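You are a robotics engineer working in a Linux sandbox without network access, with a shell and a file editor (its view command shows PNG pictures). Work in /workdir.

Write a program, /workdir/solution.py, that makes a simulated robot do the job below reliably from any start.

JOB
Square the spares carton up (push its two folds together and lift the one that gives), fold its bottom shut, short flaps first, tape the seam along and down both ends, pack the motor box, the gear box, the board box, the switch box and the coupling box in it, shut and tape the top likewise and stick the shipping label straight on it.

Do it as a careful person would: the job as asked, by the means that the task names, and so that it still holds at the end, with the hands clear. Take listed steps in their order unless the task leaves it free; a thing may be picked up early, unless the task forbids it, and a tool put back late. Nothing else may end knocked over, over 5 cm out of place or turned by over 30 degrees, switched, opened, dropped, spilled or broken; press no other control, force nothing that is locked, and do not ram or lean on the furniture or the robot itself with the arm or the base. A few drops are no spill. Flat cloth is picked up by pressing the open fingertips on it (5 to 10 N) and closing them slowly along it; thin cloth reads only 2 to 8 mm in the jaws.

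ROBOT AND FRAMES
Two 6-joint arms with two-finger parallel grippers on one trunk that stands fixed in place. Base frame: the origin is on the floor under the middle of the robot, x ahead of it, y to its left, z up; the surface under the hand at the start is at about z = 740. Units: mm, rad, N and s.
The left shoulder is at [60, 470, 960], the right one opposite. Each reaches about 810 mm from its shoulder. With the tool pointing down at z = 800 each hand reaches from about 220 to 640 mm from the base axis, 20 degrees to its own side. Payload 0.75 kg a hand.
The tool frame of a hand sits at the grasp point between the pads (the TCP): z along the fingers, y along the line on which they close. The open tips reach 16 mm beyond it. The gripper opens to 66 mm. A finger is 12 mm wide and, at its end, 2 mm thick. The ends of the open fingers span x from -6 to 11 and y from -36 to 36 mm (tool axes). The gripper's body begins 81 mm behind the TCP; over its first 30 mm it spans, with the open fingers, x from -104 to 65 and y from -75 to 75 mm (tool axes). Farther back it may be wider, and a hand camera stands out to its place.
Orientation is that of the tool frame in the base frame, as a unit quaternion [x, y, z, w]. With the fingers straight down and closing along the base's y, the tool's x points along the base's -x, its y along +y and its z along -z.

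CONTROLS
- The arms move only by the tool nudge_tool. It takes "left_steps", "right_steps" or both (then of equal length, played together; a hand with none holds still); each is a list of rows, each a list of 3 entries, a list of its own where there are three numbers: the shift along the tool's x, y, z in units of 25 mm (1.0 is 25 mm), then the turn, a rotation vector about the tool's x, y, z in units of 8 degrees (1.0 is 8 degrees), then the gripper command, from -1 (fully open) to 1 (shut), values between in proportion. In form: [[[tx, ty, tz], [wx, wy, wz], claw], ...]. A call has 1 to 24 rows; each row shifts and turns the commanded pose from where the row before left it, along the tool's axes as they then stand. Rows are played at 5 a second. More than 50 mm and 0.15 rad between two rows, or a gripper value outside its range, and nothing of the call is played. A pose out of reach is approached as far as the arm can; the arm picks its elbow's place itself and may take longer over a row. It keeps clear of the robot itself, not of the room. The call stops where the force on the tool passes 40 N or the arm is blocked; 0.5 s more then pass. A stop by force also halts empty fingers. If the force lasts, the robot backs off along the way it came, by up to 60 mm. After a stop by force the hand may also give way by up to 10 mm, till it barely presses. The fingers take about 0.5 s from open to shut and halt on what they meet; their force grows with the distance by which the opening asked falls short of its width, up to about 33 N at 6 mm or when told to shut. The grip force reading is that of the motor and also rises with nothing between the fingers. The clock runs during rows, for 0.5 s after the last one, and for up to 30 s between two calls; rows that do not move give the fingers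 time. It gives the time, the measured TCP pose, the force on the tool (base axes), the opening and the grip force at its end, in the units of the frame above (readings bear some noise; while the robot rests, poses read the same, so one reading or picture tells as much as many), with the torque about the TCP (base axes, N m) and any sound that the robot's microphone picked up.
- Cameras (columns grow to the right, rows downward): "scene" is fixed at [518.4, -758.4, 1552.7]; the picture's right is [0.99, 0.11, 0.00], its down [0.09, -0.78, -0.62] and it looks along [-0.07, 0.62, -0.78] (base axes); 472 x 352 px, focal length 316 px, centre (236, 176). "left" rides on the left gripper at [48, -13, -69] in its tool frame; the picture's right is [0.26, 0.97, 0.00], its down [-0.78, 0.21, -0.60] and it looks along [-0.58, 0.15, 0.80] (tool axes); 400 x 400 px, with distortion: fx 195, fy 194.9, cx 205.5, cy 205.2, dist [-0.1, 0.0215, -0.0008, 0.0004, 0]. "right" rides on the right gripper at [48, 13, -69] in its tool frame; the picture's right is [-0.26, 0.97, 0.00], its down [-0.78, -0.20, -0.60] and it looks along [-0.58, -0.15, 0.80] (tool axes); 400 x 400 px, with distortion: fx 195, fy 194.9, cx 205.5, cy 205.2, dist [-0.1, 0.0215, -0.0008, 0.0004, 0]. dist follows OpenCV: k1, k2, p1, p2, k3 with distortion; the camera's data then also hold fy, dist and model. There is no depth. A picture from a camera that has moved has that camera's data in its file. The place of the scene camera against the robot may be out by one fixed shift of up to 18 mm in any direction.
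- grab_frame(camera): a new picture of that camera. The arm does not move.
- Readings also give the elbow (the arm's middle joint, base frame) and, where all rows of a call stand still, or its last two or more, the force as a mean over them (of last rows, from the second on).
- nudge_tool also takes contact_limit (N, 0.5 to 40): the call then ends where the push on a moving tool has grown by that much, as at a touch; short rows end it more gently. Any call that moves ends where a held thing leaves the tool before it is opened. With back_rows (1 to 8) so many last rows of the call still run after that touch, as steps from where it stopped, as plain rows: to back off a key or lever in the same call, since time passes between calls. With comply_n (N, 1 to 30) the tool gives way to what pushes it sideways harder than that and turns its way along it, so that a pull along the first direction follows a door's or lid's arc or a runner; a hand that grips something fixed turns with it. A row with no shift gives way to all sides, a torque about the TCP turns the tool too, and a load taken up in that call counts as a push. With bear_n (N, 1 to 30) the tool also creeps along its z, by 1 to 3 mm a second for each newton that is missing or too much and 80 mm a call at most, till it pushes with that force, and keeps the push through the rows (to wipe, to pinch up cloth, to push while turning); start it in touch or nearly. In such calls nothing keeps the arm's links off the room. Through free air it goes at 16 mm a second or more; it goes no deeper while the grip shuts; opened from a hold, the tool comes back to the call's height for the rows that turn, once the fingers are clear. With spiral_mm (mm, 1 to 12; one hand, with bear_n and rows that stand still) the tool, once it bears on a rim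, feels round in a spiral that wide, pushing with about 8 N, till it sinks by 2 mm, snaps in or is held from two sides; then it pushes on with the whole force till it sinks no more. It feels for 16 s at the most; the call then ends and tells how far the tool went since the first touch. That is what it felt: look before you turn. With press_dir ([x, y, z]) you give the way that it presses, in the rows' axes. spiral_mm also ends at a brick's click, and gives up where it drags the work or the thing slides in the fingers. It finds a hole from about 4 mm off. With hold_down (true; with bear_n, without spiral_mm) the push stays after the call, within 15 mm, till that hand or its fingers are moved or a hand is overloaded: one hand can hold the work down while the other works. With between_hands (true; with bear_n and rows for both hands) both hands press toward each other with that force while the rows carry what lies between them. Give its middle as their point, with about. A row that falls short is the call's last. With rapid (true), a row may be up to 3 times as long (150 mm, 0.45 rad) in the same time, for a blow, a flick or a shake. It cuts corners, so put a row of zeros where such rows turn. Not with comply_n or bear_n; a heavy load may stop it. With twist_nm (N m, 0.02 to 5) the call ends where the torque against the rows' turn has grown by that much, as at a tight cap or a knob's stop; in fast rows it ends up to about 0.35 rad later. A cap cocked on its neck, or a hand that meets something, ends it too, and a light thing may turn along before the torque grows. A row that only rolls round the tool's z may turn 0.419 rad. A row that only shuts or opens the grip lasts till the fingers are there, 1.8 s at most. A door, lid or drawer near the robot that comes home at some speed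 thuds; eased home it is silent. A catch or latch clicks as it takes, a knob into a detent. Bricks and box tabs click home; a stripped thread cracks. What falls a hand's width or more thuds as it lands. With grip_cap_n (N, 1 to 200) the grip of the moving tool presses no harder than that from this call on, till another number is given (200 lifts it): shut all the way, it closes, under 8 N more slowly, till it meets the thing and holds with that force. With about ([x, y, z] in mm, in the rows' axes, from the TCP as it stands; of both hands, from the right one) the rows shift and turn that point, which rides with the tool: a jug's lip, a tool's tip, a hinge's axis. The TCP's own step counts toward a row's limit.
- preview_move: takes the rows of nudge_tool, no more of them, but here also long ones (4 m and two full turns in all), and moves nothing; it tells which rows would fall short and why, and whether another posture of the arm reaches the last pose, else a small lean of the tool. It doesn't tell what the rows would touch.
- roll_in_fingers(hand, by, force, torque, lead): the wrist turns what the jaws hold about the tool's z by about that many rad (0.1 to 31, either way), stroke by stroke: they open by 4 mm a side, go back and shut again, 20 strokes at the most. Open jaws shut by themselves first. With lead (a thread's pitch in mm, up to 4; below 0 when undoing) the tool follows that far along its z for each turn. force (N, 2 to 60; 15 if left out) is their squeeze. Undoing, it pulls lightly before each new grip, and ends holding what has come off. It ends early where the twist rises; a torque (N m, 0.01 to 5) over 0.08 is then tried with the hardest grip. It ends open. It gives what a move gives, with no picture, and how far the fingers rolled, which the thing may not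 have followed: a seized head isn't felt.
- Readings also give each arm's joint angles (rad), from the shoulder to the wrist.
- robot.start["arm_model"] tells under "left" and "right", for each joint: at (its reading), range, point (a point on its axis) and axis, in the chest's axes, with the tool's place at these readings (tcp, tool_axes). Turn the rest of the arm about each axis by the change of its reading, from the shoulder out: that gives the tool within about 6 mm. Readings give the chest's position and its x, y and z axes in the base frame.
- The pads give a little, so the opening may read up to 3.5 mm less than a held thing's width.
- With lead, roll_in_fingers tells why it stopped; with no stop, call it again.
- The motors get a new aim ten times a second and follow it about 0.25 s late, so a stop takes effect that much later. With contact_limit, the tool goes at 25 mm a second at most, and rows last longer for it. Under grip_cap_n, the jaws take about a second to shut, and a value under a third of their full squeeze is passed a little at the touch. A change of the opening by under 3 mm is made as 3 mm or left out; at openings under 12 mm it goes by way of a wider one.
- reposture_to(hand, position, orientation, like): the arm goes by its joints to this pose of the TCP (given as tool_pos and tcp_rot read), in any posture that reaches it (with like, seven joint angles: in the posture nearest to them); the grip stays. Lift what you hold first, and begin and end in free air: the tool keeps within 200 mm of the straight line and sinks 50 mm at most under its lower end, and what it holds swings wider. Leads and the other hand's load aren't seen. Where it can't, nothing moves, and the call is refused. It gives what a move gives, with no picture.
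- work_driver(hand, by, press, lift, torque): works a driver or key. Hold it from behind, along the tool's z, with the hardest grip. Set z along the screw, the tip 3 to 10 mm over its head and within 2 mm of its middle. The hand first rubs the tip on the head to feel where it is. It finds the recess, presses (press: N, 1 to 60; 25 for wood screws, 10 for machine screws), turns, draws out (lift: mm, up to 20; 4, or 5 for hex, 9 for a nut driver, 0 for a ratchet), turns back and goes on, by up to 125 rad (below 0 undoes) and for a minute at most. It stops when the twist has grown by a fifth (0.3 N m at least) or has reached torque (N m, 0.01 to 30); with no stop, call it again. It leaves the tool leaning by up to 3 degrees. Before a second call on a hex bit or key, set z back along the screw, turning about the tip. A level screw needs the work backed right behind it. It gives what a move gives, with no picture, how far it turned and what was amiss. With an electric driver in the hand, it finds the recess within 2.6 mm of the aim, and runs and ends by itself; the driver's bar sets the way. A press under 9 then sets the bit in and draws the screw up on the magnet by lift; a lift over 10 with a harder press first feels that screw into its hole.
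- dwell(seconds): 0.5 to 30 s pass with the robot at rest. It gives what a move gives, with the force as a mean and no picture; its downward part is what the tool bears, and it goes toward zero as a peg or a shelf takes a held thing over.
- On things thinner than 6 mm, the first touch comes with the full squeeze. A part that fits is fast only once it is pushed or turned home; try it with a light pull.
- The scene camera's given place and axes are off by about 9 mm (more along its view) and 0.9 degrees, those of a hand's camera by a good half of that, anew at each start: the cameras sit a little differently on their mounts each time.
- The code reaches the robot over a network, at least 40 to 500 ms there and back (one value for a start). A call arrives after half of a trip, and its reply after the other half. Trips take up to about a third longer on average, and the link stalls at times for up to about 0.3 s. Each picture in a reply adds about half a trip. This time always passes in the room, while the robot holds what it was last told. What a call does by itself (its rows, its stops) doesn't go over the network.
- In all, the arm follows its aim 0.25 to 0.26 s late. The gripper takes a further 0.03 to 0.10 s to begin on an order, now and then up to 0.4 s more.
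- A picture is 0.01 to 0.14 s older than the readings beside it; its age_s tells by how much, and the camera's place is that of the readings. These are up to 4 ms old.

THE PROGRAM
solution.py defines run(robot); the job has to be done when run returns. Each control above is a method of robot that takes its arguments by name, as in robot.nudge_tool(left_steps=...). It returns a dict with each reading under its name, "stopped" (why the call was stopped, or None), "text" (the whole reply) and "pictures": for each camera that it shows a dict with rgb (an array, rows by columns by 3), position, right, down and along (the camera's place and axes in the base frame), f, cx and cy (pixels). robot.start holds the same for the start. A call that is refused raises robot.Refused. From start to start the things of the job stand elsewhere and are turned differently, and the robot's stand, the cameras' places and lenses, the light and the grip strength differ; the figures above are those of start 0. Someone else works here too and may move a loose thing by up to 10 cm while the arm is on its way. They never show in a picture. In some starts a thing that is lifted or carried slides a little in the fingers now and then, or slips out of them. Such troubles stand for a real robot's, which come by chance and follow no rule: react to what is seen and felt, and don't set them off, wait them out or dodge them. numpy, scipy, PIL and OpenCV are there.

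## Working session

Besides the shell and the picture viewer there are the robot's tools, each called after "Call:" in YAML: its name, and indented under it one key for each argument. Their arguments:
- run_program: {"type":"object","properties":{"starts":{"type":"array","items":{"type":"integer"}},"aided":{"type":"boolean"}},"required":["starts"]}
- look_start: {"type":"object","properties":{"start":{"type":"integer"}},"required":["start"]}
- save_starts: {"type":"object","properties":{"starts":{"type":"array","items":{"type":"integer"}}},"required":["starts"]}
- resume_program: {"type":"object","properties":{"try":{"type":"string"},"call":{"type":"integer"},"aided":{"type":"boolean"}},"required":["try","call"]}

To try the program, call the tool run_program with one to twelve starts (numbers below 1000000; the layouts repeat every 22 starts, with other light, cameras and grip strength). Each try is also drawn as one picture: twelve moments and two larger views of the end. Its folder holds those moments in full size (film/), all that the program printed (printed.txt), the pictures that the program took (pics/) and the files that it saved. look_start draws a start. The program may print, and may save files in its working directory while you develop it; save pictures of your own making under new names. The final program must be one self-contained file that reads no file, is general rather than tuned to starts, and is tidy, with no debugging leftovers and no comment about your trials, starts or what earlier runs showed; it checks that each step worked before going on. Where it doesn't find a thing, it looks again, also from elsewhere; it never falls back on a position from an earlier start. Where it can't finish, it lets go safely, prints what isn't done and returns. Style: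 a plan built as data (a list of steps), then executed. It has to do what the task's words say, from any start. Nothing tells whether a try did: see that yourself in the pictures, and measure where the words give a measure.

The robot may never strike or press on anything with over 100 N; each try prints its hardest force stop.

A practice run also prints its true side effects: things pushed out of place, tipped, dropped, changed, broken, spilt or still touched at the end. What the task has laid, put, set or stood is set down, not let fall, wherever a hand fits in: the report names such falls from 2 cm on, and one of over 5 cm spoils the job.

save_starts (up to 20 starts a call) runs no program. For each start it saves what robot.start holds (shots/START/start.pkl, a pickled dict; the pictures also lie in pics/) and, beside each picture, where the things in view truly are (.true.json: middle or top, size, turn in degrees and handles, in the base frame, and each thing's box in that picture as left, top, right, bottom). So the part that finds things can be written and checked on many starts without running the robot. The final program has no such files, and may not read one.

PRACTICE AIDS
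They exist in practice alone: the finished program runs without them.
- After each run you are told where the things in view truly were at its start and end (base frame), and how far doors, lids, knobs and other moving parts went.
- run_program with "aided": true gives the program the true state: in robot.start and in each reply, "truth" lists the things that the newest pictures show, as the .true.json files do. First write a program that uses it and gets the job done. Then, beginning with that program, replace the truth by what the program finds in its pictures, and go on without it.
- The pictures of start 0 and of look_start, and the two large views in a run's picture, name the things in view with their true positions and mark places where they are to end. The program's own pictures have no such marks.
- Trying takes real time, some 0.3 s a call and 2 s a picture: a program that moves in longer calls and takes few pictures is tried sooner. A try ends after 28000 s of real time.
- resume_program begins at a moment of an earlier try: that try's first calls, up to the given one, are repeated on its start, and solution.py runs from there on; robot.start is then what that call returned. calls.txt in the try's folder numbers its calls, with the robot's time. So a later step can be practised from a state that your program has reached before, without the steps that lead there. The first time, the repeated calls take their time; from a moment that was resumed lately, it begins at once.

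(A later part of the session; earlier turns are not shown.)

```bash
cd /workdir && cat src/i_*.py src/j_*.py
```

```text
# ------------------------------------------------------------ steps: boxes

def size_of(box):
    return 2 * np.linalg.norm(box[1:], axis=1)


def frame_of(box):
    return box[0], box[1:].T * 2 / size_of(box)


def box_grips(size):
    """Tool poses in a box's frame, with the width they grip: easy and upright ones first."""
    leans = (0, 12, -12, 24, -24, 34, -34, 44, -44, 54, -54)
    for tight, lean, side, sign in itertools.product((False, True), leans, (1, 0), (1, -1)):
        if size[side] < OPEN - 3 and (size[side] > OPEN - 8) == tight:
            jaws = np.eye(3)[side] * sign
            axes = axes_zy(cross(UP, jaws) * sin(lean) - UP * cos(lean), jaws)
            height = max(size[2] - 20, 5.5 + TIP * cos(lean) + 6 * abs(sin(lean)))
            yield (UP * (height - size[2] / 2), axes), size[side]


def onto(box, grip, gap, rise, cant=0.0):
    """Waypoints from above a box down to a grip on it; cant tips the jaws' line."""
    position, axes = compose(frame_of(box), grip)
    axes = spin(cross(axes[:, 1], UP) * np.radians(cant)) @ axes
    position = position + UP * abs(cant) * 0.35
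    return [(position + UP * rise, axes, gap), (position, axes, gap)]


@dataclass
class Carry:
    """How a box is to be gripped, and where it is to be set down from how high."""
    grip: tuple
    width: float
    cant: float
    place: np.ndarray
    rise: float


def plan_carry(bench, hand, name, places, rise=60.0, leeway=6.0, touched=('table',)):
    """The most upright grip with which the box can go to the first of the places, or None."""
    box, without = bench.things[name][0], ('arm', name)
    for cants in ((0,), (10, -10)):
        grips = [(grip, width, cant) for grip, width in box_grips(size_of(box)) for cant in cants
                 if bench.ease(hand, onto(box, grip, OPEN, 70, cant), ['table'], without, UPRIGHT) > 4]
        for (grip, width, cant), place in itertools.product(grips, places):
            above, down = onto(place, grip, min(OPEN, width + 12), rise)
            sway = cross(down[1][:, 1], UP) * 9
            way = [above, down, shifted(down, sway), shifted(down, -sway)]
            if bench.ease(hand, way, touched, without, UPRIGHT) > leeway:
                return Carry(grip, width, cant, place, rise)
    return None


def search_box(bench, name):
    """Look for a box that is not where it was, from ever more places."""
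    last, views = bench.things[name][0][0], []
    for offset in (0, -170, 170, -400, 400, -650):
        target = vec(np.clip(last[0], 380, 560), np.clip(last[1] + offset, -950, 350), TABLE)
        views += [bench.peek(target), bench.look('scene')]
        if bench.see_box(name, views, 130) or bench.see_box(name, views, 900):
            return
    raise Failed(f'the {name} is not to be seen')


def take_box(bench, hand, name, carry):
    """Look at the box from just above, grip it and lift it."""
    arm, box = bench.arms[hand], bench.things[name][0]
    way = onto(box, carry.grip, OPEN, 70, carry.cant)
    bench.make_way(hand, way)
    bench.enter(hand, way, UPRIGHT)
    if not bench.see_box(name, [bench.look(hand)], 60):
        search_box(bench, name)
        raise Failed(f'the {name} was not where it had been')
    seen = bench.things[name][0]
    seen[1:3] *= np.sign(seen[1] @ box[1])
    if np.abs(corners(seen) - corners(box)).max() > 22:
        raise Failed(f'the {name} has been moved')
    above, down = onto(seen, carry.grip, OPEN, 30, carry.cant)
    bench.move(hand, [above, down], 9)
    if norm(bench.lag(hand)) > 8:
        raise Failed(f'the fingers did not get round the {name}')
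    bench.grip(hand, SHUT)
    if abs(bench.gap(hand) + 1 - carry.width) > 4.5:
        raise Failed(f'the fingers did not close on the {name}')
    size = size_of(seen)
    middle, axes = invert(carry.grip)
    ends = np.linspace(-1, 1, 3)[:, None] * axes[:, 0] * (size[0] - size[1]) / 2
    arm.hold(np.insert(middle + ends, 3, np.hypot(*size[1:]) / 2 + 2, axis=1))
    bench.shift(hand, UP * 75, 15)


def check_held(bench, hand, name, carry):
    if abs(bench.gap(hand) + 1 - carry.width) > 5:
        raise Slipped(f'the {name} is gone from the fingers')


def bring_box(bench, hand, name, carry):
    way = onto(carry.place, carry.grip, SHUT, carry.rise)
    bench.make_way(hand, way)
    bench.enter(hand, way, UPRIGHT)
    bench.settle(hand)
    check_held(bench, hand, name, carry)


def set_box_down(bench, hand, name, carry):
    above, down = onto(carry.place, carry.grip, SHUT, carry.rise)
    bench.move(hand, [shifted(down, UP * 16)], 16)
    check_held(bench, hand, name, carry)
    bench.move(hand, [shifted(down, UP * -2.5)], 5)
    bench.grip(hand, min(OPEN, carry.width + 14))
    bench.arms[hand].hold(NOTHING)
    bench.shift(hand, UP * 30, 10)
    bench.shift(hand, UP * (carry.rise - 28), 25)


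def carry_box(bench, hand, name, carry, stages=(bring_box, set_box_down)):
    """Take a box through the stages. If it falls, find it again; if a stage fails, put it back."""
    take_box(bench, hand, name, carry)
    origin, bench.things[name] = bench.things[name][0], []
    try:
        for stage in stages:
            stage(bench, hand, name, carry)
        bench.things[name] = [carry.place]
    except Slipped:
        bench.things[name] = [box_block(size_of(origin), *bench.pose(hand)[0][:2], 0)]
        back_off(bench)
        search_box(bench, name)
        raise
    except Failed:
        try:
            if len(bench.arms[hand].held):
                bench.shift(hand, UP * max(0, carry.place[0, 2] + carry.rise - bench.pose(hand)[0][2]))
                for stage in (bring_box, set_box_down):
                    stage(bench, hand, name, replace(carry, place=origin, rise=70.0))
        finally:
            bench.things[name] = [origin]
        raise


def free_spots(bench, name, room):
    """Bare cells, 15 mm apart, where a box has room."""
    free = (bench.depth > 55) & (smooth(bench.clear.astype(np.float32), 60) > 0.9)
    free &= ~cells_near(bench.loose([name]), room) & ~cells_near(bench.things['gun'], 88)
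    return GRID[::3, ::3][free[::3, ::3]]


def parking_places(bench, name):
    """Places beyond the tape gun, nearest to the right arm first."""
    size, shoulder = size_of(bench.things[name][0]), SHOULDER['right'][:2]
    spots = [spot for spot in free_spots(bench, name, 62) if spot[1] < bench.gun[1]]
    spots.sort(key=lambda spot: norm(spot - shoulder))
    return [box_block(size, *spot, bearing(spot - shoulder) + more)
            for spot in spots[:40] for more in (0, 180, 90, 270)]


def relay_places(bench, name):
    """Places between the arms, from which the right hand can take the box on."""
    size = size_of(bench.things[name][0])
    spots = sorted(free_spots(bench, name, 68), key=lambda spot: norm(spot - (300, 0)))
    return [box_block(size, *spot, bearing(spot - SHOULDER['right'][:2]) + more)
            for spot in spots[:30] for more in (0, 180)]


def parked(bench, name):
    return bench.things[name][0][0][1] < bench.gun[1] - 40


def park_box(bench):
    """Move one more box beyond the tape gun, by way of the left hand if need be."""
    names = sorted((name for name in BOXES if not parked(bench, name)),
                   key=lambda name: norm(bench.things[name][0][0] - SHOULDER['right']))
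    for hand, name in itertools.chain(*(itertools.product([hand], names) for hand in HANDS[::-1])):
        places = (parking_places if hand == 'right' else relay_places)(bench, name)
        carry = plan_carry(bench, hand, name, places)
        if carry:
            carry_box(bench, hand, name, carry)
            if hand == 'left':
                bench.rest(hand)
                carry = plan_carry(bench, 'right', name, parking_places(bench, name))
                if not carry:
                    raise Failed(f'the right hand cannot take the {name} on')
                carry_box(bench, 'right', name, carry)
            return
    if names:
        raise Failed('out of reach: ' + ', '.join(names))


# ------------------------------------------------ steps: squaring the carton

def lying_place(carton):
    return vec(*carton.wall('front')[0][:2], carton.yaw)


def see_lying(bench, free_hands=HANDS, doubt=(8, 8, 3, 8)):
    """Find the lying carton anew; gives by how much it is off where it was thought to be."""
    before = lying_place(bench.carton)
    bench.see_carton(lambda v: Carton.lying(*v[:3], max(v[3], FLAT_OPENING)),
                     (*before, bench.carton.opening), doubt, free_hands)
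    return norm((lying_place(bench.carton) - before) * (1, 1, 4))


def squaring_ways(carton):
    """Each hand's waypoints to close in on the two folds, squeeze them and raise the right one."""
    left, yaw = carton.axes[:, 0], carton.yaw
    origin = vec(*lying_place(carton)[:2], TABLE)

    def stop(clear, above, force, dip=50):
        axes = axes_zy(heading(yaw + 180, dip), left)
        point = origin + left * (LENGTH / 2 + BOARD + clear) + UP * above
        return point - axes[:, 2] * TIP, axes, SHUT, -left * force - UP * min(force, 3)

    def lift(opening, clear, above, force):
        axes = axes_zy(heading(yaw + 180, 86), left)
        fold = LENGTH / 2 + 3 + WIDTH * cos(opening)
        point = origin - left * (fold + clear) + UP * (max(WIDTH * sin(opening) - 4, 3) + above)
        return point - axes[:, 2] * TIP, axes, SHUT, left * force

    first = carton.opening
    openings = [first] + [a for a in (14, 25, 35, 50, 60, 70, 80, 91) if a > first + 4]
    forces = np.interp(openings, (14, 25, 35, 50, 70), (18, 13, 7, 3.5, 1.3))
    return {'left': [stop(14, 70, 0), stop(14, 12, 0), stop(11, -1, 0), stop(2, -1, 0.5)]
            + [stop(0, -1, force / 2, 50 - a / 20) for a, force in zip(openings, forces)],
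            'right': [lift(first, 14, 70, 0), lift(first, 14, 12, 0), lift(first, 12, 0, 0),
                      lift(first, 2, 0, 0)]
            + [lift(a, 0, 0, force) for a, force in zip(openings, forces)]}


def tipping(lying, standing, clearance):
    """The tube on its way from lying to standing."""
    stages = []
    for centre, axes in [(lying.centre, lying.axes)] + blend((lying.centre, lying.axes),
                                                             (standing.centre, standing.axes), 6):
        tube = Carton(centre, axes)
        tube.centre = centre + UP * (TABLE + clearance - corners(tube.blocks())[..., 2].min())
        stages.append(tube)
    return stages[:-1] + [replace(standing, centre=standing.centre + UP * 12), standing]


def back_flap_grip(carton, gap=SHUT):
    return carton.pinch('back', 0, 78, 52, gap, 73)


def standing_way(bench, lying):
    """The left hand's waypoints to pinch the squared tube's top flap and stand it on the site."""
    obstacles = bench.loose(['carton']) + [PLATFORM]
    standing = Carton.standing(*bench.site)
    for clearance in (25, 55, 90):
        stages = tipping(lying, standing, clearance)
        room = min(room_between(tube.opened(opening).blocks(), obstacles)
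                   for tube in stages[1:-1] for opening in (90, 60))
        if room > 15:
            break
    grip = back_flap_grip(lying, OPEN)
    return [drawn_back(grip, 70, OPEN), grip] + [back_flap_grip(tube) for tube in stages], room


def erecting_ease(bench, carton, floor):
    """The margin by which the lying carton can be squared and stood up; floor cuts it short."""
    blocks = carton.blocks()
    on_table = cell_value(bench.depth, corners(blocks[:4]).reshape(-1, 3)).min() + 10
    ease = min(on_table, room_between(blocks, bench.loose(['carton']) + [PLATFORM]))
    for hand, way in squaring_ways(carton).items():
        if ease > floor:
            ease = min(ease, bench.ease(hand, way, (), ('arm', 'carton', 'table')))
    if ease > floor:
        way, room = standing_way(bench, Carton.lying(*lying_place(carton), 90))
        ease = min(ease, room, bench.ease('left', way, (), ('arm', 'carton')))
    return ease


def push_track(start, side, offset, slant, length):
    """The flat carton's places, and the fingertip's points, in a push on one of its four edges."""
    half = vec(LENGTH / 2 + WIDTH / 2 + BOARD, LONG_CREASE + FLAP, 0)
    contact = yawed(90 * side) @ vec(1, offset, 0) * half
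    force = heading(90 * side + 180 + slant)
    rate = np.degrees(cross(contact, force)[2] / 150 ** 2)
    yaw = start[2]
    middle, track = vec(*start[:2], TABLE + 3) - heading(yaw) * WIDTH / 2, []
    for _ in range(length // 10 + 1):
        place = vec(*(middle + heading(yaw) * WIDTH / 2)[:2], yaw)
        track.append((place, middle + yawed(yaw) @ contact, heading(yaw + 90 * side)))
        middle, yaw = middle + yawed(yaw + rate * 5) @ force * 10, yaw + rate * 10
    return track


def pushing_way(track, roll):
    way = [(point + outward * 5 + UP * TIP, axes_zy(-UP, outward * roll), SHUT, -outward)
           for _, point, outward in track]
    before, after = shifted(way[0][:3], track[0][2] * 12), shifted(way[-1][:3], track[-1][2] * 10)
    return [shifted(before, UP * 70), before] + way + [after, shifted(after, UP * 70)]


def squaring_place(bench):
    """The nearest place where both hands can work on the flat carton."""
    places = np.array(list(itertools.product(range(340, 521, 20), range(-300, -99, 20),
                                             range(80, 126, 9))), float)
    distances = np.linalg.norm((places - lying_place(bench.carton)) * (1, 1, 3), axis=1)
    for margin, place in itertools.product((12, 6, 3), places[np.argsort(distances)]):
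        if erecting_ease(bench, Carton.lying(*place, FLAT_OPENING), margin) > margin:
            return place
    raise Failed('no place to square the carton')


def plan_push(bench, goal):
    """The hand, its waypoints and the carton's new place for the push that ends nearest to goal."""
    start, obstacles = lying_place(bench.carton), bench.loose(['carton'])
    least = min(room_between(bench.carton.blocks(), obstacles), 12) - 4
    tracks = [push_track(start, *push, 180) for push in itertools.product(
        range(4), np.linspace(-0.8, 0.8, 9), (0, -14, 14, -28, 28))]
    tracks = [track[:end] for track in tracks for end in range(2, len(track) + 1)]
    for track in sorted(tracks, key=lambda track: norm((track[-1][0] - goal) * (1, 1, 3)))[:400]:
        for hand, roll in itertools.product(HANDS[::-1], (1, -1)):
            way = pushing_way(track, roll)
            if (bench.ease(hand, way, ['table'], ('arm', 'carton'), UPRIGHT) > 4
                    and all(room_between(Carton.lying(*place, FLAT_OPENING).blocks(), obstacles)
                            > least for place, _, _ in track[::-3])):
                return hand, way, track[-1][0]
    raise Failed('no way to push the flat carton')


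def slide_carton(bench):
    """Push the flat carton to where both hands can work on it."""
    see_lying(bench)
    for _ in range(7):
        if erecting_ease(bench, bench.carton, 2) > 2:
            return
        hand, way, place = plan_push(bench, squaring_place(bench))
        bench.make_way(hand, way)
        bench.enter(hand, way, UPRIGHT)
        if see_lying(bench, ()) < 8:
            bench.move(hand, way[1:], 16)
            bench.put_carton(Carton.lying(*place, FLAT_OPENING))
            see_lying(bench, doubt=(14, 14, 6, 2))
    raise Failed('the flat carton does not slide to where it can be squared')


def square_carton(bench):
    """Push the two folds together and lift the right one till the walls stand square."""
    slide_carton(bench)
    for hand, way in squaring_ways(bench.carton).items():
        bench.make_way(hand, way)
        bench.enter(hand, way)
    if see_lying(bench, ()) > 25:
        raise Failed('the carton has been moved')
    ways = squaring_ways(bench.carton)
    bench.together({hand: way[1:2] for hand, way in ways.items()}, 15)
    bench.together({hand: way[2:5] for hand, way in ways.items()}, 4)
    bench.together({hand: way[5:6] for hand, way in ways.items()}, 4)
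    if bench.lag('right') @ bench.carton.axes[:, 0] > 28:
        raise Failed('the finger slid off the fold')
    bench.together({hand: way[6:8] for hand, way in ways.items()}, 8)
    if bench.lag('right') @ bench.carton.axes[:, 0] < -18:
        raise Failed('the fold did not rise')
    bench.together({hand: way[8:] for hand, way in ways.items()}, 8)
    left = bench.carton.axes[:, 0]
    bench.put_carton(Carton.lying(*lying_place(bench.carton), 90))
    bench.shift('left', left * 30 + UP * 30, 12)
    bench.shift('left', left * 30 + UP * 70)
    see_lying(bench, (), (10, 10, 6, 8))
    if abs(bench.carton.opening - 90) > 15:
        raise Failed('the carton is not square')


def pinch_flap(bench, hand, grip):
    bench.move(hand, [grip], 15)
    bench.grip(hand, SHUT)
    if not 1 < bench.gap(hand) < 6.5:
        raise Failed('the fingers did not get the flap')


def stand_carton(bench):
    """Take the squared tube by a flap and stand it on the site, its bottom flaps up."""
    way, left = standing_way(bench, bench.carton)[0], bench.carton.axes[:, 0]
    bench.enter('left', way)
    pinch_flap(bench, 'left', way[1])
    bench.shift('right', UP * 20 - left * 35)
    bench.shift('right', UP * 40 - left * 50)
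    bench.rest('right')
    bench.move('left', way[2:-1], 20, 0.08)
    bench.move('left', [pushing(way[-1], -UP * 2)], 6)
    bench.put_carton(Carton.standing(*bench.site).opened(58))
    if bench.gap('left') < 1:
        raise Slipped('the carton is gone from the fingers')
    bench.move('left', [drawn_back(way[-1], 0, OPEN)] * 2 + [drawn_back(way[-1], 90, OPEN)], 15)
    see_standing(bench)


def erect_carton(bench):
    square_carton(bench)
    stand_carton(bench)
```

```bash
cd /workdir && cat src/k_*.py src/l_*.py
```

```text
# -------------------------------------------------- steps: folding the flaps

def see_standing(bench, free_hands=HANDS, doubt=(8, 8, 4), views=()):
    """Find the standing carton anew; gives by how much it is off where it was thought to be."""
    before = bench.carton
    skews = not any(before.upper + before.lower)
    bench.see_carton(lambda v: replace(before, centre=vec(*v[:2], before.centre[2]),
                                       axes=yawed(v[2]), opening=v[3] if skews else 90.0),
                     (*before.centre[:2], before.yaw, before.opening), (*doubt, 12 if skews else 0.1),
                     free_hands, views)
    return np.abs(corners(bench.carton.blocks()) - corners(before.blocks())).max()


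def right_flap_way(carton):
    """The right hand pinches its short flap, squares the tube by it and folds the flap half way.

    An open tube is worked well past square first, so that its creases give and it stays square.
    """
    def grip(opening, angle=0, gap=SHUT):
        return carton.opened(opening).pinch('right', angle, -50, 35, gap, 80)

    square = 90 if carton.shut_below else 91
    openings = [] if carton.shut_below else [*np.linspace(carton.opening, 132, 7)[1:], 118, 104, square]
    first = grip(carton.opening, 0, OPEN)
    return ([drawn_back(first, 60, OPEN), first] + [grip(opening) for opening in openings]
            + [pushing(grip(square, angle), -UP * force)
               for angle, force in ((0, 7), (10, 9), (24, 9), (39, 9), (54, 7))])


def right_stroke_way(carton):
    """The outer fingertip strokes the flap down.

    In the open tube it creases the flap so far that it stays down, and comes out again.
    Over the contents it goes on to hold the flap.
    """
    stations = [(58, -61, 35, 53, 12, 69), (70, -62, 35, 46, 22, 70), (84, -60, 35, 34, 32, 68)]
    if carton.shut_below:
        stations += [(94, -48, 30, 14, 34, 66), (96, -25, 20, -12, 28, 62), (95, -5, 12, -35, 12, 50)]
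    else:
        stations += [(angle, -58, 36, tilt, 34, radius) for angle, tilt, radius in (
            (100, 20, 64), (120, 12, 56), (138, 11, 50), (110, 11, 52), (80, 11, 58))]
    return [carton.stroke('right', *station) for station in stations]


def right_flap_hold(carton):
    """The right hand's waypoints to keep its flap down from outside, clear of the back flap."""
    point = carton.stroke('right', 95, 36, 0, -46, SHUT, 34)
    return [shifted(point[:3], UP * 45), point, pushing(point, -UP * 7)]


def steadying_grip(carton, gap=SHUT):
    return carton.pinch('front', 0, -30, -20, gap)


def bracing_way(carton):
    """The right hand astride the front flap's end, one fingertip on its flap, one on the wall."""
    axes = carton.pinch('front', -20, 0, -57)[1]
    inner = -np.sign(axes[:, 1] @ carton.axes[:, 1])
    wide, narrow = (carton.press('right', 98, 51, 32, axes, gap, inner * gap / 2) for gap in (60, 37))
    return [shifted(wide[:3], carton.axes @ vec(-40, 10, 75)), shifted(wide[:3], UP * 25),
            pushing(wide, -UP * 6), pushing(narrow, -UP * 6)]


def straddle(carton, short, roll=0.0, gap=OPEN):
    """The left hand astride the back flap's end, its inner fingertip on the left flap."""
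    axes = carton.pinch('back', roll, 0, 50 - roll / 10)[1]
    inner = np.sign(axes[:, 1] @ carton.axes[:, 1])
    radius = np.interp(short, (15, 75, 104), (73, 55, 36))
    return carton.press('left', short, -34, radius, axes, gap, inner * gap / 2)


def left_flap_way(carton):
    way = [straddle(carton, short) for short in (-18, 0, 15, 30, 45, 60, 75, 88)]
    return [shifted(way[0], carton.axes @ vec(15, 0, 60))] + way


def back_flap_way(carton):
    """The outer finger folds the back flap, while the inner one keeps the left flap under it.

    At the end it slides to and fro along the flap, so that friction cannot keep it off its place.
    """
    def harder(point, forward, down):
        return pushing(point, point[3] + carton.axes @ vec(0, forward, -down))

    way = [harder(straddle(carton, 100, roll, gap), forward, down)
           for roll, gap, forward, down in ((0, 66, 0, 2), (25, 62, 2, 3), (45, 52, 6, 5),
                                            (49, 39, 8, 6))]
    return way + [harder(carton.stroke('back', angle, along, 45, tilt, gap, radius), forward, down)
                  for angle, along, tilt, gap, radius, forward, down in (
                      (64, 86, 44, 35, 41, 5, 5), (69, 86, 20, 54, 42, 4, 3),
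                      (80, 84, 4, 62, 44, 2.5, 2), (90, 80, -6, 54, 48, 2.5, 1),
                      (90, 52, -10, 12, 56, 0.5, 1), (90, 88, -10, 12, 56, 0, 1),
                      (90, 66, -10, 12, 56, 0, 1))]


def back_flap_hold(carton):
    return pushing(carton.stroke('back', 90, 70, 45, -12, SHUT, 56), -UP * 13)


def front_flap_way(carton):
    """The right hand's fingertip folds the front flap."""
    axes = carton.pinch('front', -30, 0, -25)[1]
    way = [carton.press('front', angle, -20, np.interp(angle, (15, 90), (74, 62)), axes)
           for angle in (-20, 0, 15, 30, 45, 60, 75, 90)]
    return [shifted(way[0], UP * 70)] + way


def seam_hold(carton):
    """The left hand's waypoints from holding the back flap to holding both across the seam."""
    def astride(tilt, force):
        return pushing(carton.stroke('back', 90, 70, 50, tilt, 60, 56), -UP * force)
    return [astride(-12, 10), astride(0, 15)]


def left_closing_way(carton):
    """All that the left hand does, without leaving the carton, till the seam is taped."""
    hold, square = back_flap_grip(carton, OPEN), carton.opened(90)
    return ([drawn_back(hold, 70, OPEN), hold] + left_flap_way(square) + back_flap_way(square)
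            + seam_hold(square) + edge_hold(square))


def right_closing_way(carton):
    square = carton.opened(90)
    return right_flap_way(carton) + right_stroke_way(square) + right_flap_hold(square)


def fold_right_flap(bench):
    """The left hand holds the carton by its back flap while the right one folds the right flap."""
    see_standing(bench)
    bench.make_way('left', left_closing_way(bench.carton))
    bench.enter('left', left_closing_way(bench.carton))
    bench.enter('right', right_closing_way(bench.carton))
    if see_standing(bench, ()) > 20:
        raise Failed('the carton has been moved')
    hold, way = back_flap_grip(bench.carton, OPEN), right_flap_way(bench.carton)
    pinch_flap(bench, 'left', hold)
    bench.move('left', [pushing(back_flap_grip(bench.carton), -UP * 6)], 8)
    pinch_flap(bench, 'right', way[1])
    bench.move('right', way[2:-4], 12, 0.07)
    bench.move('right', way[-4:], 7, 0.07)
    bench.put_carton(bench.carton.opened(90).folded(right=90))
    bench.move('right', right_stroke_way(bench.carton), 7, 0.07)
    if bench.carton.shut_below:
        bench.move('right', right_flap_hold(bench.carton)[1:], 10)
    else:
        bench.shift('right', UP * 90, 20)
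        grip = steadying_grip(bench.carton, OPEN)
        bench.enter('right', [drawn_back(grip, 60, OPEN), grip])
        pinch_flap(bench, 'right', grip)
        bench.move('right', [pushing(steadying_grip(bench.carton), -UP * 8)], 8)


def let_go(bench, hand, gap, distance):
    here = bench.arms[hand].pose
    bench.move(hand, [drawn_back(here, 0, gap)] * 2 + [drawn_back(here, distance, gap)], 20)


def fold_left_flap(bench):
    way = left_flap_way(bench.carton)
    let_go(bench, 'left', 44, 75)
    bench.move('left', way[:2], 25)
    bench.move('left', way[2:], 7)
    bench.put_carton(bench.carton.folded(left=90))


def fold_back_flap(bench):
    carton = bench.carton
    if not carton.shut_below:
        let_go(bench, 'right', OPEN, 60)
        way = bracing_way(carton)
        bench.enter('right', way)
        bench.move('right', way[1:], 12)
    bench.move('left', back_flap_way(carton) + [back_flap_hold(carton)], 7, 0.06)
    bench.put_carton(carton.folded(back=90))
    if carton.shut_below:
        bench.shift('right', carton.axes @ vec(-25, 0, 30), 10)
        bench.shift('right', carton.axes @ vec(-15, 0, 80), 25)
    else:
        bench.move('right', bracing_way(carton)[-2::-1], 15)
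    see_standing(bench, ())


def fold_front_flap(bench):
    way = front_flap_way(bench.carton)
    bench.enter('right', way)
    bench.move('right', way[1:2], 20)
    bench.move('right', way[2:], 8)
    bench.put_carton(bench.carton.folded(front=90))
    bench.move('left', seam_hold(bench.carton), 7, 0.06)
    bench.shift('right', UP * 20, 8)
    bench.shift('right', UP * 70)
    see_standing(bench, ())


# ------------------------------------------------------------ steps: taping

GUN_MASS, GUN_HANDLE_WIDTH = 0.33, 22.0
GUN_TAKEN, GUN_CARRIED = vec(-48, 0, -3, 35, 0), vec(-51, 0, -3.5, 51.5, 0)
HOVER = 14.0


@dataclass
class Stretch:
    """A part of the tape's way: the stations in the air before it, and those on the card.

    A station is the roller's middle along the seam and above it, and the gun's slope.
    The roller may be off the card's plane by leeway; the tape is heard to rip as it sticks.
    """
    approach: list
    stations: list
    normal: tuple = (0, 0, 1)
    force: float = 6.0
    leeway: float = 4.0
    rips: int = 2


FAR_END = Stretch([(-170, 62, 70), (-160, -10, 84)], [(-136, -46, 86), (-136, -4, 86)],
                  (-1, 0, 0), 6.0, 14)
SEAM = [Stretch([(-150, 30, 80)], [(-112, 12, 76), (-50, 12, 76)]),
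        Stretch([], [(-56, 12, 76), (10, 12, 74)]),
        Stretch([], [(4, 12, 74), (70, 12, 72)]),
        Stretch([], [(64, 12, 72), (116, 12, 70)])]
NEAR_END = Stretch([(150, 22, 44)], [(136, -2, 20), (136, -42, 20)], (1, 0, 0), 4.5, 10)
CUT = [(152, 10, 36), (110, 70, 52), (50, 80, 58)]
TAPING = [station for part in (FAR_END, *SEAM, NEAR_END)
          for station in part.approach + part.stations] + CUT


def tool_on_gun(grip):
    """The tool's pose in the gun's frame; grip is its place on the handle, its lean and its skew."""
    lean, skew = grip[3:]
    axes = yawed(skew) @ axes_zy(vec(sin(lean), 0, -cos(lean)), vec(0, -1, 0))
    return grip[:3] + vec(0, HANDLE[0, 1], 0), axes


def gun_way(carton, grip, stations, shift=(0, 0, 0)):
    """Waypoints that lead the gun's roller through the stations, shifted along the carton's axes."""
    (left, front, _), way = carton.axes.T, []
    for along, above, slope in stations:
        axes = np.column_stack([-left * cos(slope) - UP * sin(slope),
                                UP * cos(slope) - left * sin(slope), front])
        pose = carton.at(*vec(along, 0, above) + shift) - axes @ ROLLER, axes
        way.append(compose(pose, tool_on_gun(grip)) + (SHUT,))
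    return way


def hold_gun(arm, grip):
    origin, axes = invert(tool_on_gun(grip))
    balls = np.column_stack([origin + GUN_BALLS[:, :3] @ axes.T, GUN_BALLS[:, 3]])
    arm.hold(balls, GUN_MASS, origin + axes @ ROLL, origin + axes @ ROLLER)


def edge_hold(carton):
    """The left hand's waypoints to hold the carton down beside the gun's way."""
    toward = heading(carton.yaw + 150, 32)
    axes = axes_zx(toward, cross(toward, UP))
    point = touching(carton.at(84, -68, 0), UP, axes, SHUT)
    return [shifted(point, UP * 35), pushing(point, -UP * 12)]


def on_lying_gun(place, grip, gap, rise):
    """Waypoints from above the lying gun down to a grip on it."""
    point = compose(gun_lying(*place), tool_on_gun(grip)) + (gap,)
    return [shifted(point, UP * rise), point]


def see_lying_gun(bench):
    """Find the gun anew with the right hand's camera; gives by how much it is off."""
    before = bench.gun
    views = [bench.look('right')]
    match = locate(lambda v: gun_red_parts(gun_lying(*v)), before, (6, 6, 3),
                   [Sight.of(views[0], 'red')])
    place = match.values if match.good(0.6, 40) else None
    for height in (260, 380):
        if place is None:
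            views += [bench.peek(vec(*before[:2], TABLE), height, 'right'), bench.look('scene')]
            place = find_gun(views, cells_near(bench.things['gun'], 200))
    if place is None:
        raise Failed('the tape gun is not to be seen')
    place[2] = before[2] + (place[2] - before[2] + 180) % 360 - 180
    bench.put_gun(place)
    return norm((place - before) * (1, 1, 2)) + 100 * (len(views) > 1)


def see_held_gun(bench):
    """Find how the gun sits in the fingers."""
    if abs(bench.gap('right') + 1 - GUN_HANDLE_WIDTH) > 5:
        raise Slipped('the tape gun is gone from the fingers')
    view, tool = bench.look('right'), bench.pose('right')
    view.hidden = view.border
    for spread in vec(4, 2, 3, 4, 2), vec(15, 3, 6, 10, 3):
        match = locate(lambda grip: gun_red_parts(compose(tool, invert(tool_on_gun(grip)))),
                       bench.gun_grip, spread, [Sight.of(view, 'red')])
        if match.good(0.45, 90):
            bench.gun_grip = match.values
            break
    hold_gun(bench.arms['right'], bench.gun_grip)


def take_gun(bench):
    """Grip the handle from the side; the gun then droops till its handle rests against the hand."""
    for _ in range(3):
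        bench.enter('right', on_lying_gun(bench.gun, GUN_TAKEN, OPEN, 90), UPRIGHT)
        if see_lying_gun(bench) < 25:
            break
    bench.move('right', on_lying_gun(bench.gun, GUN_TAKEN, OPEN, 40), 10)
    bench.settle('right')
    bench.grip('right', SHUT)
    if abs(bench.gap('right') + 1 - GUN_HANDLE_WIDTH) > 4.5:
        raise Failed('the fingers did not close on the gun\'s handle')
    bench.gun_grip, bench.gun_aside, bench.things['gun'] = GUN_CARRIED, 0.0, []
    bench.move('right', [pushing(on_lying_gun(bench.gun, GUN_TAKEN, SHUT, 40)[0], UP * 3)], 5)
    hold_gun(bench.arms['right'], GUN_CARRIED)
    bench.move('right', on_lying_gun(bench.gun, GUN_CARRIED, SHUT, 110)[:1], 10, 0.06)
    see_held_gun(bench)


def roll_tape(bench, stretch):
    """Press the roller on and roll it along; where no tape is heard, try beside that line."""
    carton, normal, before = bench.carton, vec(*stretch.normal), bench.heard.count('rip')

    def lead(stations, aside, height, stride, force=0.0):
        shift = vec(0, bench.gun_aside + aside, 0) + normal * height
        bench.move('right', [pushing(point, carton.axes @ normal * -force) for point
                             in gun_way(carton, bench.gun_grip, stations, shift)], stride, 0.06)

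    height, first, last = 0.0, stretch.stations[:1], stretch.stations[-1:]
    lead(stretch.approach, 0, 0, 14)
    for aside in (0, 9, -9, 18, -18):
        see_held_gun(bench)
        lead(first, aside, height + HOVER, 14)
        bench.settle('right')
        for _ in range(4):
            lead(first, aside, height, 4, stretch.force)
            error = bench.lag('right') @ carton.axes @ normal
            if abs(error) < stretch.leeway:
                break
            height += error
            if abs(height) > 28:
                raise Failed('the roller does not meet the carton where it should')
        lead(stretch.stations[1:], aside, height, 4, stretch.force)
        lead(last, aside, height + HOVER, 6)
        if bench.heard.count('rip') - before >= stretch.rips:
            bench.gun_aside += aside
            return
    raise Failed('the tape does not stick')


def tape_far_end(bench):
    bench.enter('right', gun_way(bench.carton, bench.gun_grip, TAPING), UPRIGHT)
    roll_tape(bench, FAR_END)


def tape_seam(bench):
    """Once the tape holds the flaps, the left hand moves out of the gun's way."""
    roll_tape(bench, SEAM[0])
    bench.shift('left', UP * 25, 8)
    way = edge_hold(bench.carton)
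    bench.move('left', way[:1], 20, 0.1)
    bench.move('left', way[1:], 8)
    for stretch in SEAM[1:]:
        roll_tape(bench, stretch)


def tape_near_end(bench):
    roll_tape(bench, NEAR_END)
    bench.move('right', gun_way(bench.carton, bench.gun_grip, CUT), 12, 0.06)
    bench.shift('left', UP * 40, 10)


def return_gun(bench):
    """The gun lands on its nose and settles flat as the hand comes down."""
    arm = bench.arms['right']
    bench.rest('left')
    see_held_gun(bench)
    landing = vec(*bench.gun_grip[:3], GUN_TAKEN[3], bench.gun_grip[4])
    above, down = on_lying_gun(bench.gun_home, landing, SHUT, 70)
    bench.enter('right', on_lying_gun(bench.gun_home, bench.gun_grip, SHUT, 100)[:1] + [above, down],
                UPRIGHT)
    bench.move('right', [above], 10, 0.06)
    bench.settle('right')
    bench.move('right', [pushing(down, -UP * 4)], 5)
    arm.hold(NOTHING)
    bench.move('right', [down], 4)
    bench.grip('right', 50)
    bench.put_gun(bench.gun_home)
    bench.move('right', on_lying_gun(bench.gun, GUN_TAKEN, OPEN, 90)[:1], 15)
    see_lying_gun(bench)
```

```bash
cd /workdir && cat src/m_*.py src/n_*.py src/o_*.py src/y_*.py src/z_*.py
```

```text
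# -------------------------------------------- steps: turning the carton over

TURNING_AXIS, TURNING_HEIGHT, SQUEEZE = -78.0, 180.0, 11.0


def turning_ways(carton, site):
    """Each hand's waypoints to squeeze the carton by its short walls and roll it onto the site.

    The left hand's two fingertips turn it; the right hand's shut ones are the pivot.
    """
    start = carton.at(0, 0, TURNING_AXIS)
    end = vec(*site[:2], TABLE - TURNING_AXIS)

    def grips(share, rise, clear, force):
        middle = start + (end - start) * share
        middle[2] += rise * (TABLE + TURNING_HEIGHT - middle[2])
        yaw = carton.yaw + (site[2] - carton.yaw) * share
        left, front, _ = yawed(yaw).T
        jaws = spin(left * -np.radians(15 + 180 * share)) @ front
        dip = 8 * cos(180 * share)
        turner = axes_zy(-left * cos(dip) - cross(left, jaws) * sin(dip), jaws)
        pivot = axes_zx(heading(yaw - 24, 8), -UP)
        reach = left * (LENGTH / 2 + BOARD + clear)
        return (pushing(touching(middle + reach, left, turner, 60), -left * force),
                pushing(touching(middle - reach, -left, pivot, SHUT), left * force))

    stages = [grips(0, 0, 30, 0), grips(0, 0, 5, 0), grips(0, 0, 0, SQUEEZE)]
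    stages += [grips(share, 1, 0, SQUEEZE) for share in np.linspace(0, 1, 13)]
    stages += [grips(1, -0.04, 0, SQUEEZE), grips(1, 0, 5, 0), grips(1, 0, 30, 0)]
    return dict(zip(HANDS, map(list, zip(*stages))))


def turn_carton_over(bench):
    for hand in HANDS:
        bench.rest(hand)
    see_standing(bench)
    for hand, way in turning_ways(bench.carton, bench.site).items():
        bench.enter(hand, way)
        bench.settle(hand)
    if see_standing(bench, ()) > 20:
        raise Failed('the carton has been moved')
    ways = turning_ways(bench.carton, bench.site)

    def go(stages, stride):
        bench.together({hand: way[stages] for hand, way in ways.items()}, stride, 0.08)

    go(np.s_[:2], 10)
    go(np.s_[2:3], 5)
    if max(norm(bench.lag(hand)) for hand in HANDS) > 16:
        raise Failed('the hands do not meet the carton as they should')
    go(np.s_[3:4], 7)
    go(np.s_[4:-3], 12)
    go(np.s_[-3:-2], 7)
    go(np.s_[-2:], 6)
    bench.put_carton(Carton.standing(*bench.site, shut_below=True))
    for hand in HANDS:
        bench.rest(hand)
    see_standing(bench)


# ----------------------------------------------------------- steps: packing

STACK_PLACES, PACKING_HEIGHT = (48.0, -48.0), 215.0


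def lower_stack(bench, name):
    """The stack to put a box on, so that both stay as low as can be when all are in."""
    waiting = [name] + [other for other in BOXES if other in bench.things and other != name]
    heights = vec(*(size_of(bench.things[other][0])[2] for other in waiting))
    return min(itertools.product((0, 1), repeat=len(waiting)), key=lambda stacks: round(max(
        bench.stacks[stack] + heights[np.equal(stacks, stack)].sum() for stack in (0, 1))))[0]


def stack_places(carton, size, stack, height):
    """A box on a stack of that height, turned in each of four ways."""
    return [box_block(size, *carton.at(STACK_PLACES[stack], 0, 0)[:2], carton.yaw + more,
                      TABLE + 2 * BOARD + height) for more in (0, 180, 90, 270)]


def enter_carton(bench, hand, name, carry):
    """Line the hand up with the opening, which is barely wider, and go in between the flaps."""
    before = bench.carton
    see_standing(bench, (), views=[bench.look(hand, 2)])
    turned = bench.carton.axes @ before.axes.T
    carry.place = np.vstack([bench.carton.centre + turned @ (carry.place[0] - before.centre),
                             carry.place[1:] @ turned.T])
    above, down = onto(carry.place, carry.grip, SHUT, carry.rise)
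    rim = bench.carton.at(0, 0, FLAP)[2] - down[0][2]
    bench.move(hand, [above, shifted(down, UP * (rim - 48))], 18)
    bench.settle(hand)
    bench.move(hand, [shifted(down, UP * (rim - 94))], 7)
    if bench.lag(hand)[2] > 8:
        bench.move(hand, [above], 18)
        raise Failed('the hand caught on a flap')


def pack_box(bench, name):
    stack, size = lower_stack(bench, name), size_of(bench.things[name][0])
    places = stack_places(bench.carton, size, stack, bench.stacks[stack])
    carry = plan_carry(bench, 'right', name, places, PACKING_HEIGHT - bench.stacks[stack], 3,
                       ('table', 'carton'))
    if not carry:
        raise Failed(f'no grip takes the {name} into the carton')
    carry_box(bench, 'right', name, carry, (bring_box, enter_carton, set_box_down))
    bench.stacks[stack] += size[2]
    del bench.things[name]


# --------------------------------------------------------- steps: the label

PINCHED = 15.0
HANGING_LABEL = np.array([[0, 0, TIP, 95.0]])
LABEL_SPOTS = [(along, aside, turned) for along in (0, 20, -20, 40, -40) for aside in (43, -43)
               for turned in (180, 0)]
FIRST_DABS = [(48, 0), (32, 0), (16, 0), (2, 0)]
ALL_DABS = [(along * sense, aside) for aside, sense in ((0, -1), (26, 1), (-26, -1))
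            for along in np.linspace(-49, 49, 8)]


@dataclass
class Pinch:
    """How the label's end is held: which hand, which way up, how far from the side and above."""
    hand: str
    roll: int
    lean: float
    pitch: float

    def way(self, place, height, stations):
        """Waypoints by a label's end; a station is ahead, above, the label's pitch and the gap."""
        side, way = heading(place[2] + 90), []
        for ahead, above, pitch, gap in stations:
            onward = heading(place[2], pitch)
            axes = axes_zy(onward * cos(self.lean) + side * sin(self.lean),
                           cross(onward, side) * self.roll)
            point = vec(*place[:2], height + above)
            point += heading(place[2]) * (ahead + PINCHED - LABEL_SIZE[0] / 2)
            way.append((point - axes[:, 2] * TIP, axes, gap))
        return way

    def peeling(self, label):
        steep = max(self.pitch, 38)
        grip, *lift = self.way(label, TABLE + FEEDER_SIZE[2], [
            (0, 2, self.pitch, 34), (0, 12, self.pitch, SHUT), (10, 45, steep, SHUT),
            (15, 85, steep, SHUT), (15, 125, 30, SHUT)])
        return [shifted(drawn_back(grip, 45, 34), UP * 30), drawn_back(grip, 25, 34), grip] + lift

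    def laying(self, carton, place):
        return self.way(place, carton.at(0, 0, 0)[2], [
            (0, 100, 22, SHUT), (0, 50, 22, SHUT), (0, 30, 28, SHUT), (-2, 12, 36, SHUT),
            (-2, 13, 36, 16), (-35, 15, 36, 16), (-55, 45, 36, 16)])


def label_place(carton, spot):
    return vec(*carton.at(*spot[:2], 0)[:2], carton.yaw + spot[2])


def dabbing_ways(carton, hand, place, dabs):
    """Ways for a fingertip to press on points of the label, one after the other."""
    centre = vec(*place[:2], carton.at(0, 0, 0)[2])
    for more, dip in itertools.product((0, 35, -35), (55, 36)):
        toward = bearing(centre - SHOULDER[hand]) + more
        axes, way = axes_zy(heading(toward, dip), heading(toward + 90)), []
        for dab in dabs:
            point = touching(centre + yawed(place[2]) @ vec(*dab, 0), UP, axes, SHUT)
            way += [shifted(point, UP * 9)] + [pushing(point, -UP * 9)] * 2 + [shifted(point, UP * 9)]
        yield [shifted(way[0], UP * 40)] + way + [shifted(way[-1], UP * 40)]


def label_pinches(bench):
    """The pinches that can peel the label off, with the carton out of the way; plain ones first."""
    pinches = [Pinch(hand, roll, lean, pitch) for pitch, lean, hand, roll in itertools.product(
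        (25, 40, 55), (0, 20, -20, 40, -40, 55, -55), HANDS, (-1, 1))]
    return [pinch for pinch in pinches
            if bench.ease(pinch.hand, pinch.peeling(bench.label), ['feeder'], ('arm', 'carton')) > 5]


def plan_label(bench, pinches, margin):
    """A pinch, a place on the shut carton and the other hand's way, with that margin; or None."""
    carton = bench.carton
    pinches = {(pinch.hand, pinch.roll, pinch.lean): pinch for pinch in pinches[::-1]
               if bench.ease(pinch.hand, pinch.peeling(bench.label), ['feeder']) > margin}
    for spot, pinch in itertools.product(LABEL_SPOTS, sorted(
            pinches.values(), key=lambda pinch: 2 * pinch.pitch + abs(pinch.lean))):
        place, other = label_place(carton, spot), OTHER[pinch.hand]
        way = pinch.laying(carton, place)
        if bench.ease(pinch.hand, way, ['carton']) > margin:
            holder = bench.path_through(pinch.hand, way[3:], EITHER_WRIST)[0][0]
            balls = bench.arms[pinch.hand].balls(holder, 16)
            for dabs in dabbing_ways(carton, other, place, FIRST_DABS):
                bounds = dabs[:3:2] + dabs[-3::2]
                if bench.ease(other, bounds, ['carton'], flips=UPRIGHT) > margin:
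                    path = bench.path_through(other, bounds, UPRIGHT)[0]
                    if room_to_balls(bench.arms[other].balls(path, SHUT), balls).min() > 18:
                        return pinch, place, dabs
    return None


def see_fed_label(bench):
    views, feeder = [], bench.things['feeder']
    for height in (240, 330):
        views += [bench.peek(feeder[1][0], height), bench.look('scene')]
        label = find_label(views, cells_near(feeder, 120))
        if label is not None:
            bench.put_label(label)
            return
    raise Failed('there is no label on the feeder')


def see_laid_label(bench):
    views, floor = [], bench.carton.at(0, 0, 0)[2]
    for height in (220, 300):
        views += [bench.peek(bench.carton.at(0, 0, 0), height), bench.look('scene')]
        match = locate(lambda v: [corners(box_block(LABEL_SIZE + (0.4,), *v, floor))], bench.label,
                       (15, 15, 8), [Sight.of(view, 'white') for view in views])
        if match.good(0.6, 30):
            bench.label = match.values
            return
    raise Failed('the label does not show on the carton')


def peel_label(bench, pinch):
    hand, way = pinch.hand, pinch.peeling(bench.label)
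    bench.rest(OTHER[hand])
    bench.enter(hand, way)
    bench.settle(hand)
    bench.move(hand, way[1:3], 8)
    bench.settle(hand)
    bench.grip(hand, SHUT)
    bench.move(hand, way[3:], 7, 0.06)
    bench.arms[hand].hold(HANGING_LABEL)


def lay_label(bench):
    """One hand lays the label on a long flap; the other holds it down while the first lets go."""
    see_standing(bench)
    see_fed_label(bench)
    pinches = label_pinches(bench)
    plan = plan_label(bench, pinches, 14) or plan_label(bench, pinches, 3)
    if not plan:
        raise Failed('no hand can take the label to the carton')
    pinch, place, dabs = plan
    hand, other, way = pinch.hand, OTHER[pinch.hand], pinch.laying(bench.carton, place)
    peel_label(bench, pinch)
    bench.enter(hand, way)
    bench.settle(hand)
    bench.arms[hand].hold(NOTHING)
    bench.move(hand, way[1:4], 7, 0.06)
    bench.enter(other, dabs, UPRIGHT)
    bench.move(other, dabs[1:-2], 7)
    bench.move(hand, way[4:5] * 2 + way[5:], 5)
    bench.move(other, dabs[-2:], 10)
    bench.label = place
    for hand in HANDS:
        bench.rest(hand)
    see_standing(bench)
    see_laid_label(bench)


def press_label(bench):
    choices = [(hand, way) for hand in HANDS[::-1]
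               for way in dabbing_ways(bench.carton, hand, bench.label, ALL_DABS)]
    hand, way = max(choices, key=lambda choice: min(
        25, bench.ease(*choice, ['carton'], flips=UPRIGHT)))
    bench.make_way(hand, way)
    bench.enter(hand, way, UPRIGHT)
    bench.move(hand, way[1:], 9)
    see_laid_label(bench)
    for hand in HANDS:
        bench.rest(hand)
    see_standing(bench)
    askew = abs((bench.label[2] - bench.carton.yaw + 90) % 180 - 90)
    if askew > 5:
        raise Failed(f'the label is {askew:.0f} degrees askew')


# ------------------------------------------------ steps: choosing the site

def site_jobs(bench, carton):
    """The work at a site, the likeliest to fail first: hand, waypoints and what they may touch."""
    site = (*carton.centre[:2], carton.yaw)
    yield 'right', gun_way(carton, GUN_CARRIED, TAPING), ('table', 'gun')
    yield 'left', left_closing_way(carton), ('table',)
    yield 'right', right_closing_way(carton.opened(90 if carton.shut_below else 54)), ('table',)
    yield 'right', front_flap_way(carton), ('table',)
    if not carton.shut_below:
        yield 'right', bracing_way(carton), ()
        yield 'right', [drawn_back(steadying_grip(carton), 60, OPEN), steadying_grip(carton)], ()
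    for hand, way in turning_ways(bench.carton if carton.shut_below else carton, site).items():
        yield hand, way if carton.shut_below else way[:4], ('table',)


def site_ease(bench, carton, floor):
    """The margin by which the carton can be worked on where it stands; floor cuts it short."""
    obstacles, skewed = bench.loose(['carton']) + [PLATFORM], 90 if carton.shut_below else 52
    ease = min(cell_value(bench.depth, corners(carton.blocks()[:4]).reshape(-1, 3)).min() + 38,
               room_between(carton.blocks(), obstacles) - 15,
               room_between(carton.opened(skewed).blocks(), obstacles))
    for hand, way, ignored in site_jobs(bench, carton):
        if ease <= floor:
            break
        if 'gun' in ignored:
            hold_gun(bench.arms[hand], GUN_CARRIED)
        ease = min(ease, bench.ease(hand, way, (), ('arm', 'carton', *ignored),
                                    UPRIGHT if 'gun' in ignored else EITHER_WRIST))
        bench.arms[hand].hold(NOTHING)
    return ease


def label_ease(bench, carton, pinches, ease, floor):
    """What is left of a site's margin when the label has to be put on there too."""
    trial = copy.copy(bench)
    trial.things = dict(bench.things)
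    trial.put_carton(replace(carton, upper=(90,) * 4))
    for margin, worth in ((15, np.inf), (9, 14), (4, 8)):
        if min(ease, worth) > floor and plan_label(trial, pinches, margin):
            return min(ease, worth)
    return ease - 40


def choose_site(bench, shut_below):
    """Find the place for the standing carton with the most room and reach for all the work."""
    best, site, pinches = -150.0, vec(450, -190, 120), label_pinches(bench)
    for scale in np.linspace(1, 0.1, 400):
        other = site + bench.random.normal(size=3) * scale * (40, 40, 10)
        carton = Carton.standing(*other, shut_below=shut_below)
        ease = site_ease(bench, carton, best)
        if shut_below and ease > max(best, 0):
            ease = max(label_ease(bench, carton, pinches, ease, best), ease / 100)
        if ease > best:
            best, site = ease, other
    if best < -5:
        raise Failed('no room to stand the carton')
    bench.site = site


# ---------------------------------------------------------------- the plan

def back_off(bench):
    """Let go of everything and take both hands out of the way."""
    for hand, arm in bench.arms.items():
        try:
            if len(arm.held) and bench.gap(hand) > 5:
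                continue
            arm.hold(NOTHING)
            if bench.room(hand, arm.aim, OPEN) < 25:
                here = bench.pose(hand)
                bench.move(hand, [drawn_back(here, 0, max(arm.gap, 30))] * 2
                           + [shifted(drawn_back(here, 70, max(arm.gap, 30)), UP * 30)], 15)
            bench.rest(hand)
        except Failed as trouble:
            print(f'the {hand} hand could not back off: {trouble}')


@dataclass
class Step:
    purpose: str
    action: callable
    arguments: tuple = ()
    tries: int = 3


PLAN = [
    Step('calibrate the arms and cameras', calibrate),
    Step('find the things on the table', survey),
    *[Step('clear the boxes off the work place', park_box)] * len(BOXES),
    Step('choose a site for the open tube', choose_site, (False,), tries=1),
    Step('square the carton and stand it up', erect_carton, tries=5),
    *[Step('fold the bottom shut', fold, tries=1)
      for fold in (fold_right_flap, fold_left_flap, fold_back_flap, fold_front_flap)],
    Step('take the tape gun', take_gun),
    *[Step('tape the bottom', part, tries=1) for part in (tape_far_end, tape_seam, tape_near_end)],
    Step('put the tape gun back', return_gun),
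    Step('choose a site for packing', choose_site, (True,), tries=1),
    Step('turn the carton over', turn_carton_over),
    *[Step(f'pack the {name}', pack_box, (name,)) for name in BOXES],
    *[Step('fold the top shut', fold, tries=1)
      for fold in (fold_right_flap, fold_left_flap, fold_back_flap, fold_front_flap)],
    Step('take the tape gun', take_gun),
    *[Step('tape the top', part, tries=1) for part in (tape_far_end, tape_seam, tape_near_end)],
    Step('put the tape gun back', return_gun),
    Step('lay the label on', lay_label),
    Step('press the label down', press_label, tries=2),
]


def perform(bench, step):
    for _ in range(step.tries):
        try:
            step.action(bench, *step.arguments)
            return True
        except Failed as trouble:
            print(f'trouble in "{step.purpose}": {trouble}')
            back_off(bench)
    return False


def run(robot):
    bench = Bench(robot)
    for index, step in enumerate(PLAN):
        if not perform(bench, step):
            print('not done:', '; '.join(dict.fromkeys(left.purpose for left in PLAN[index:])))
            return
    print('done')
```

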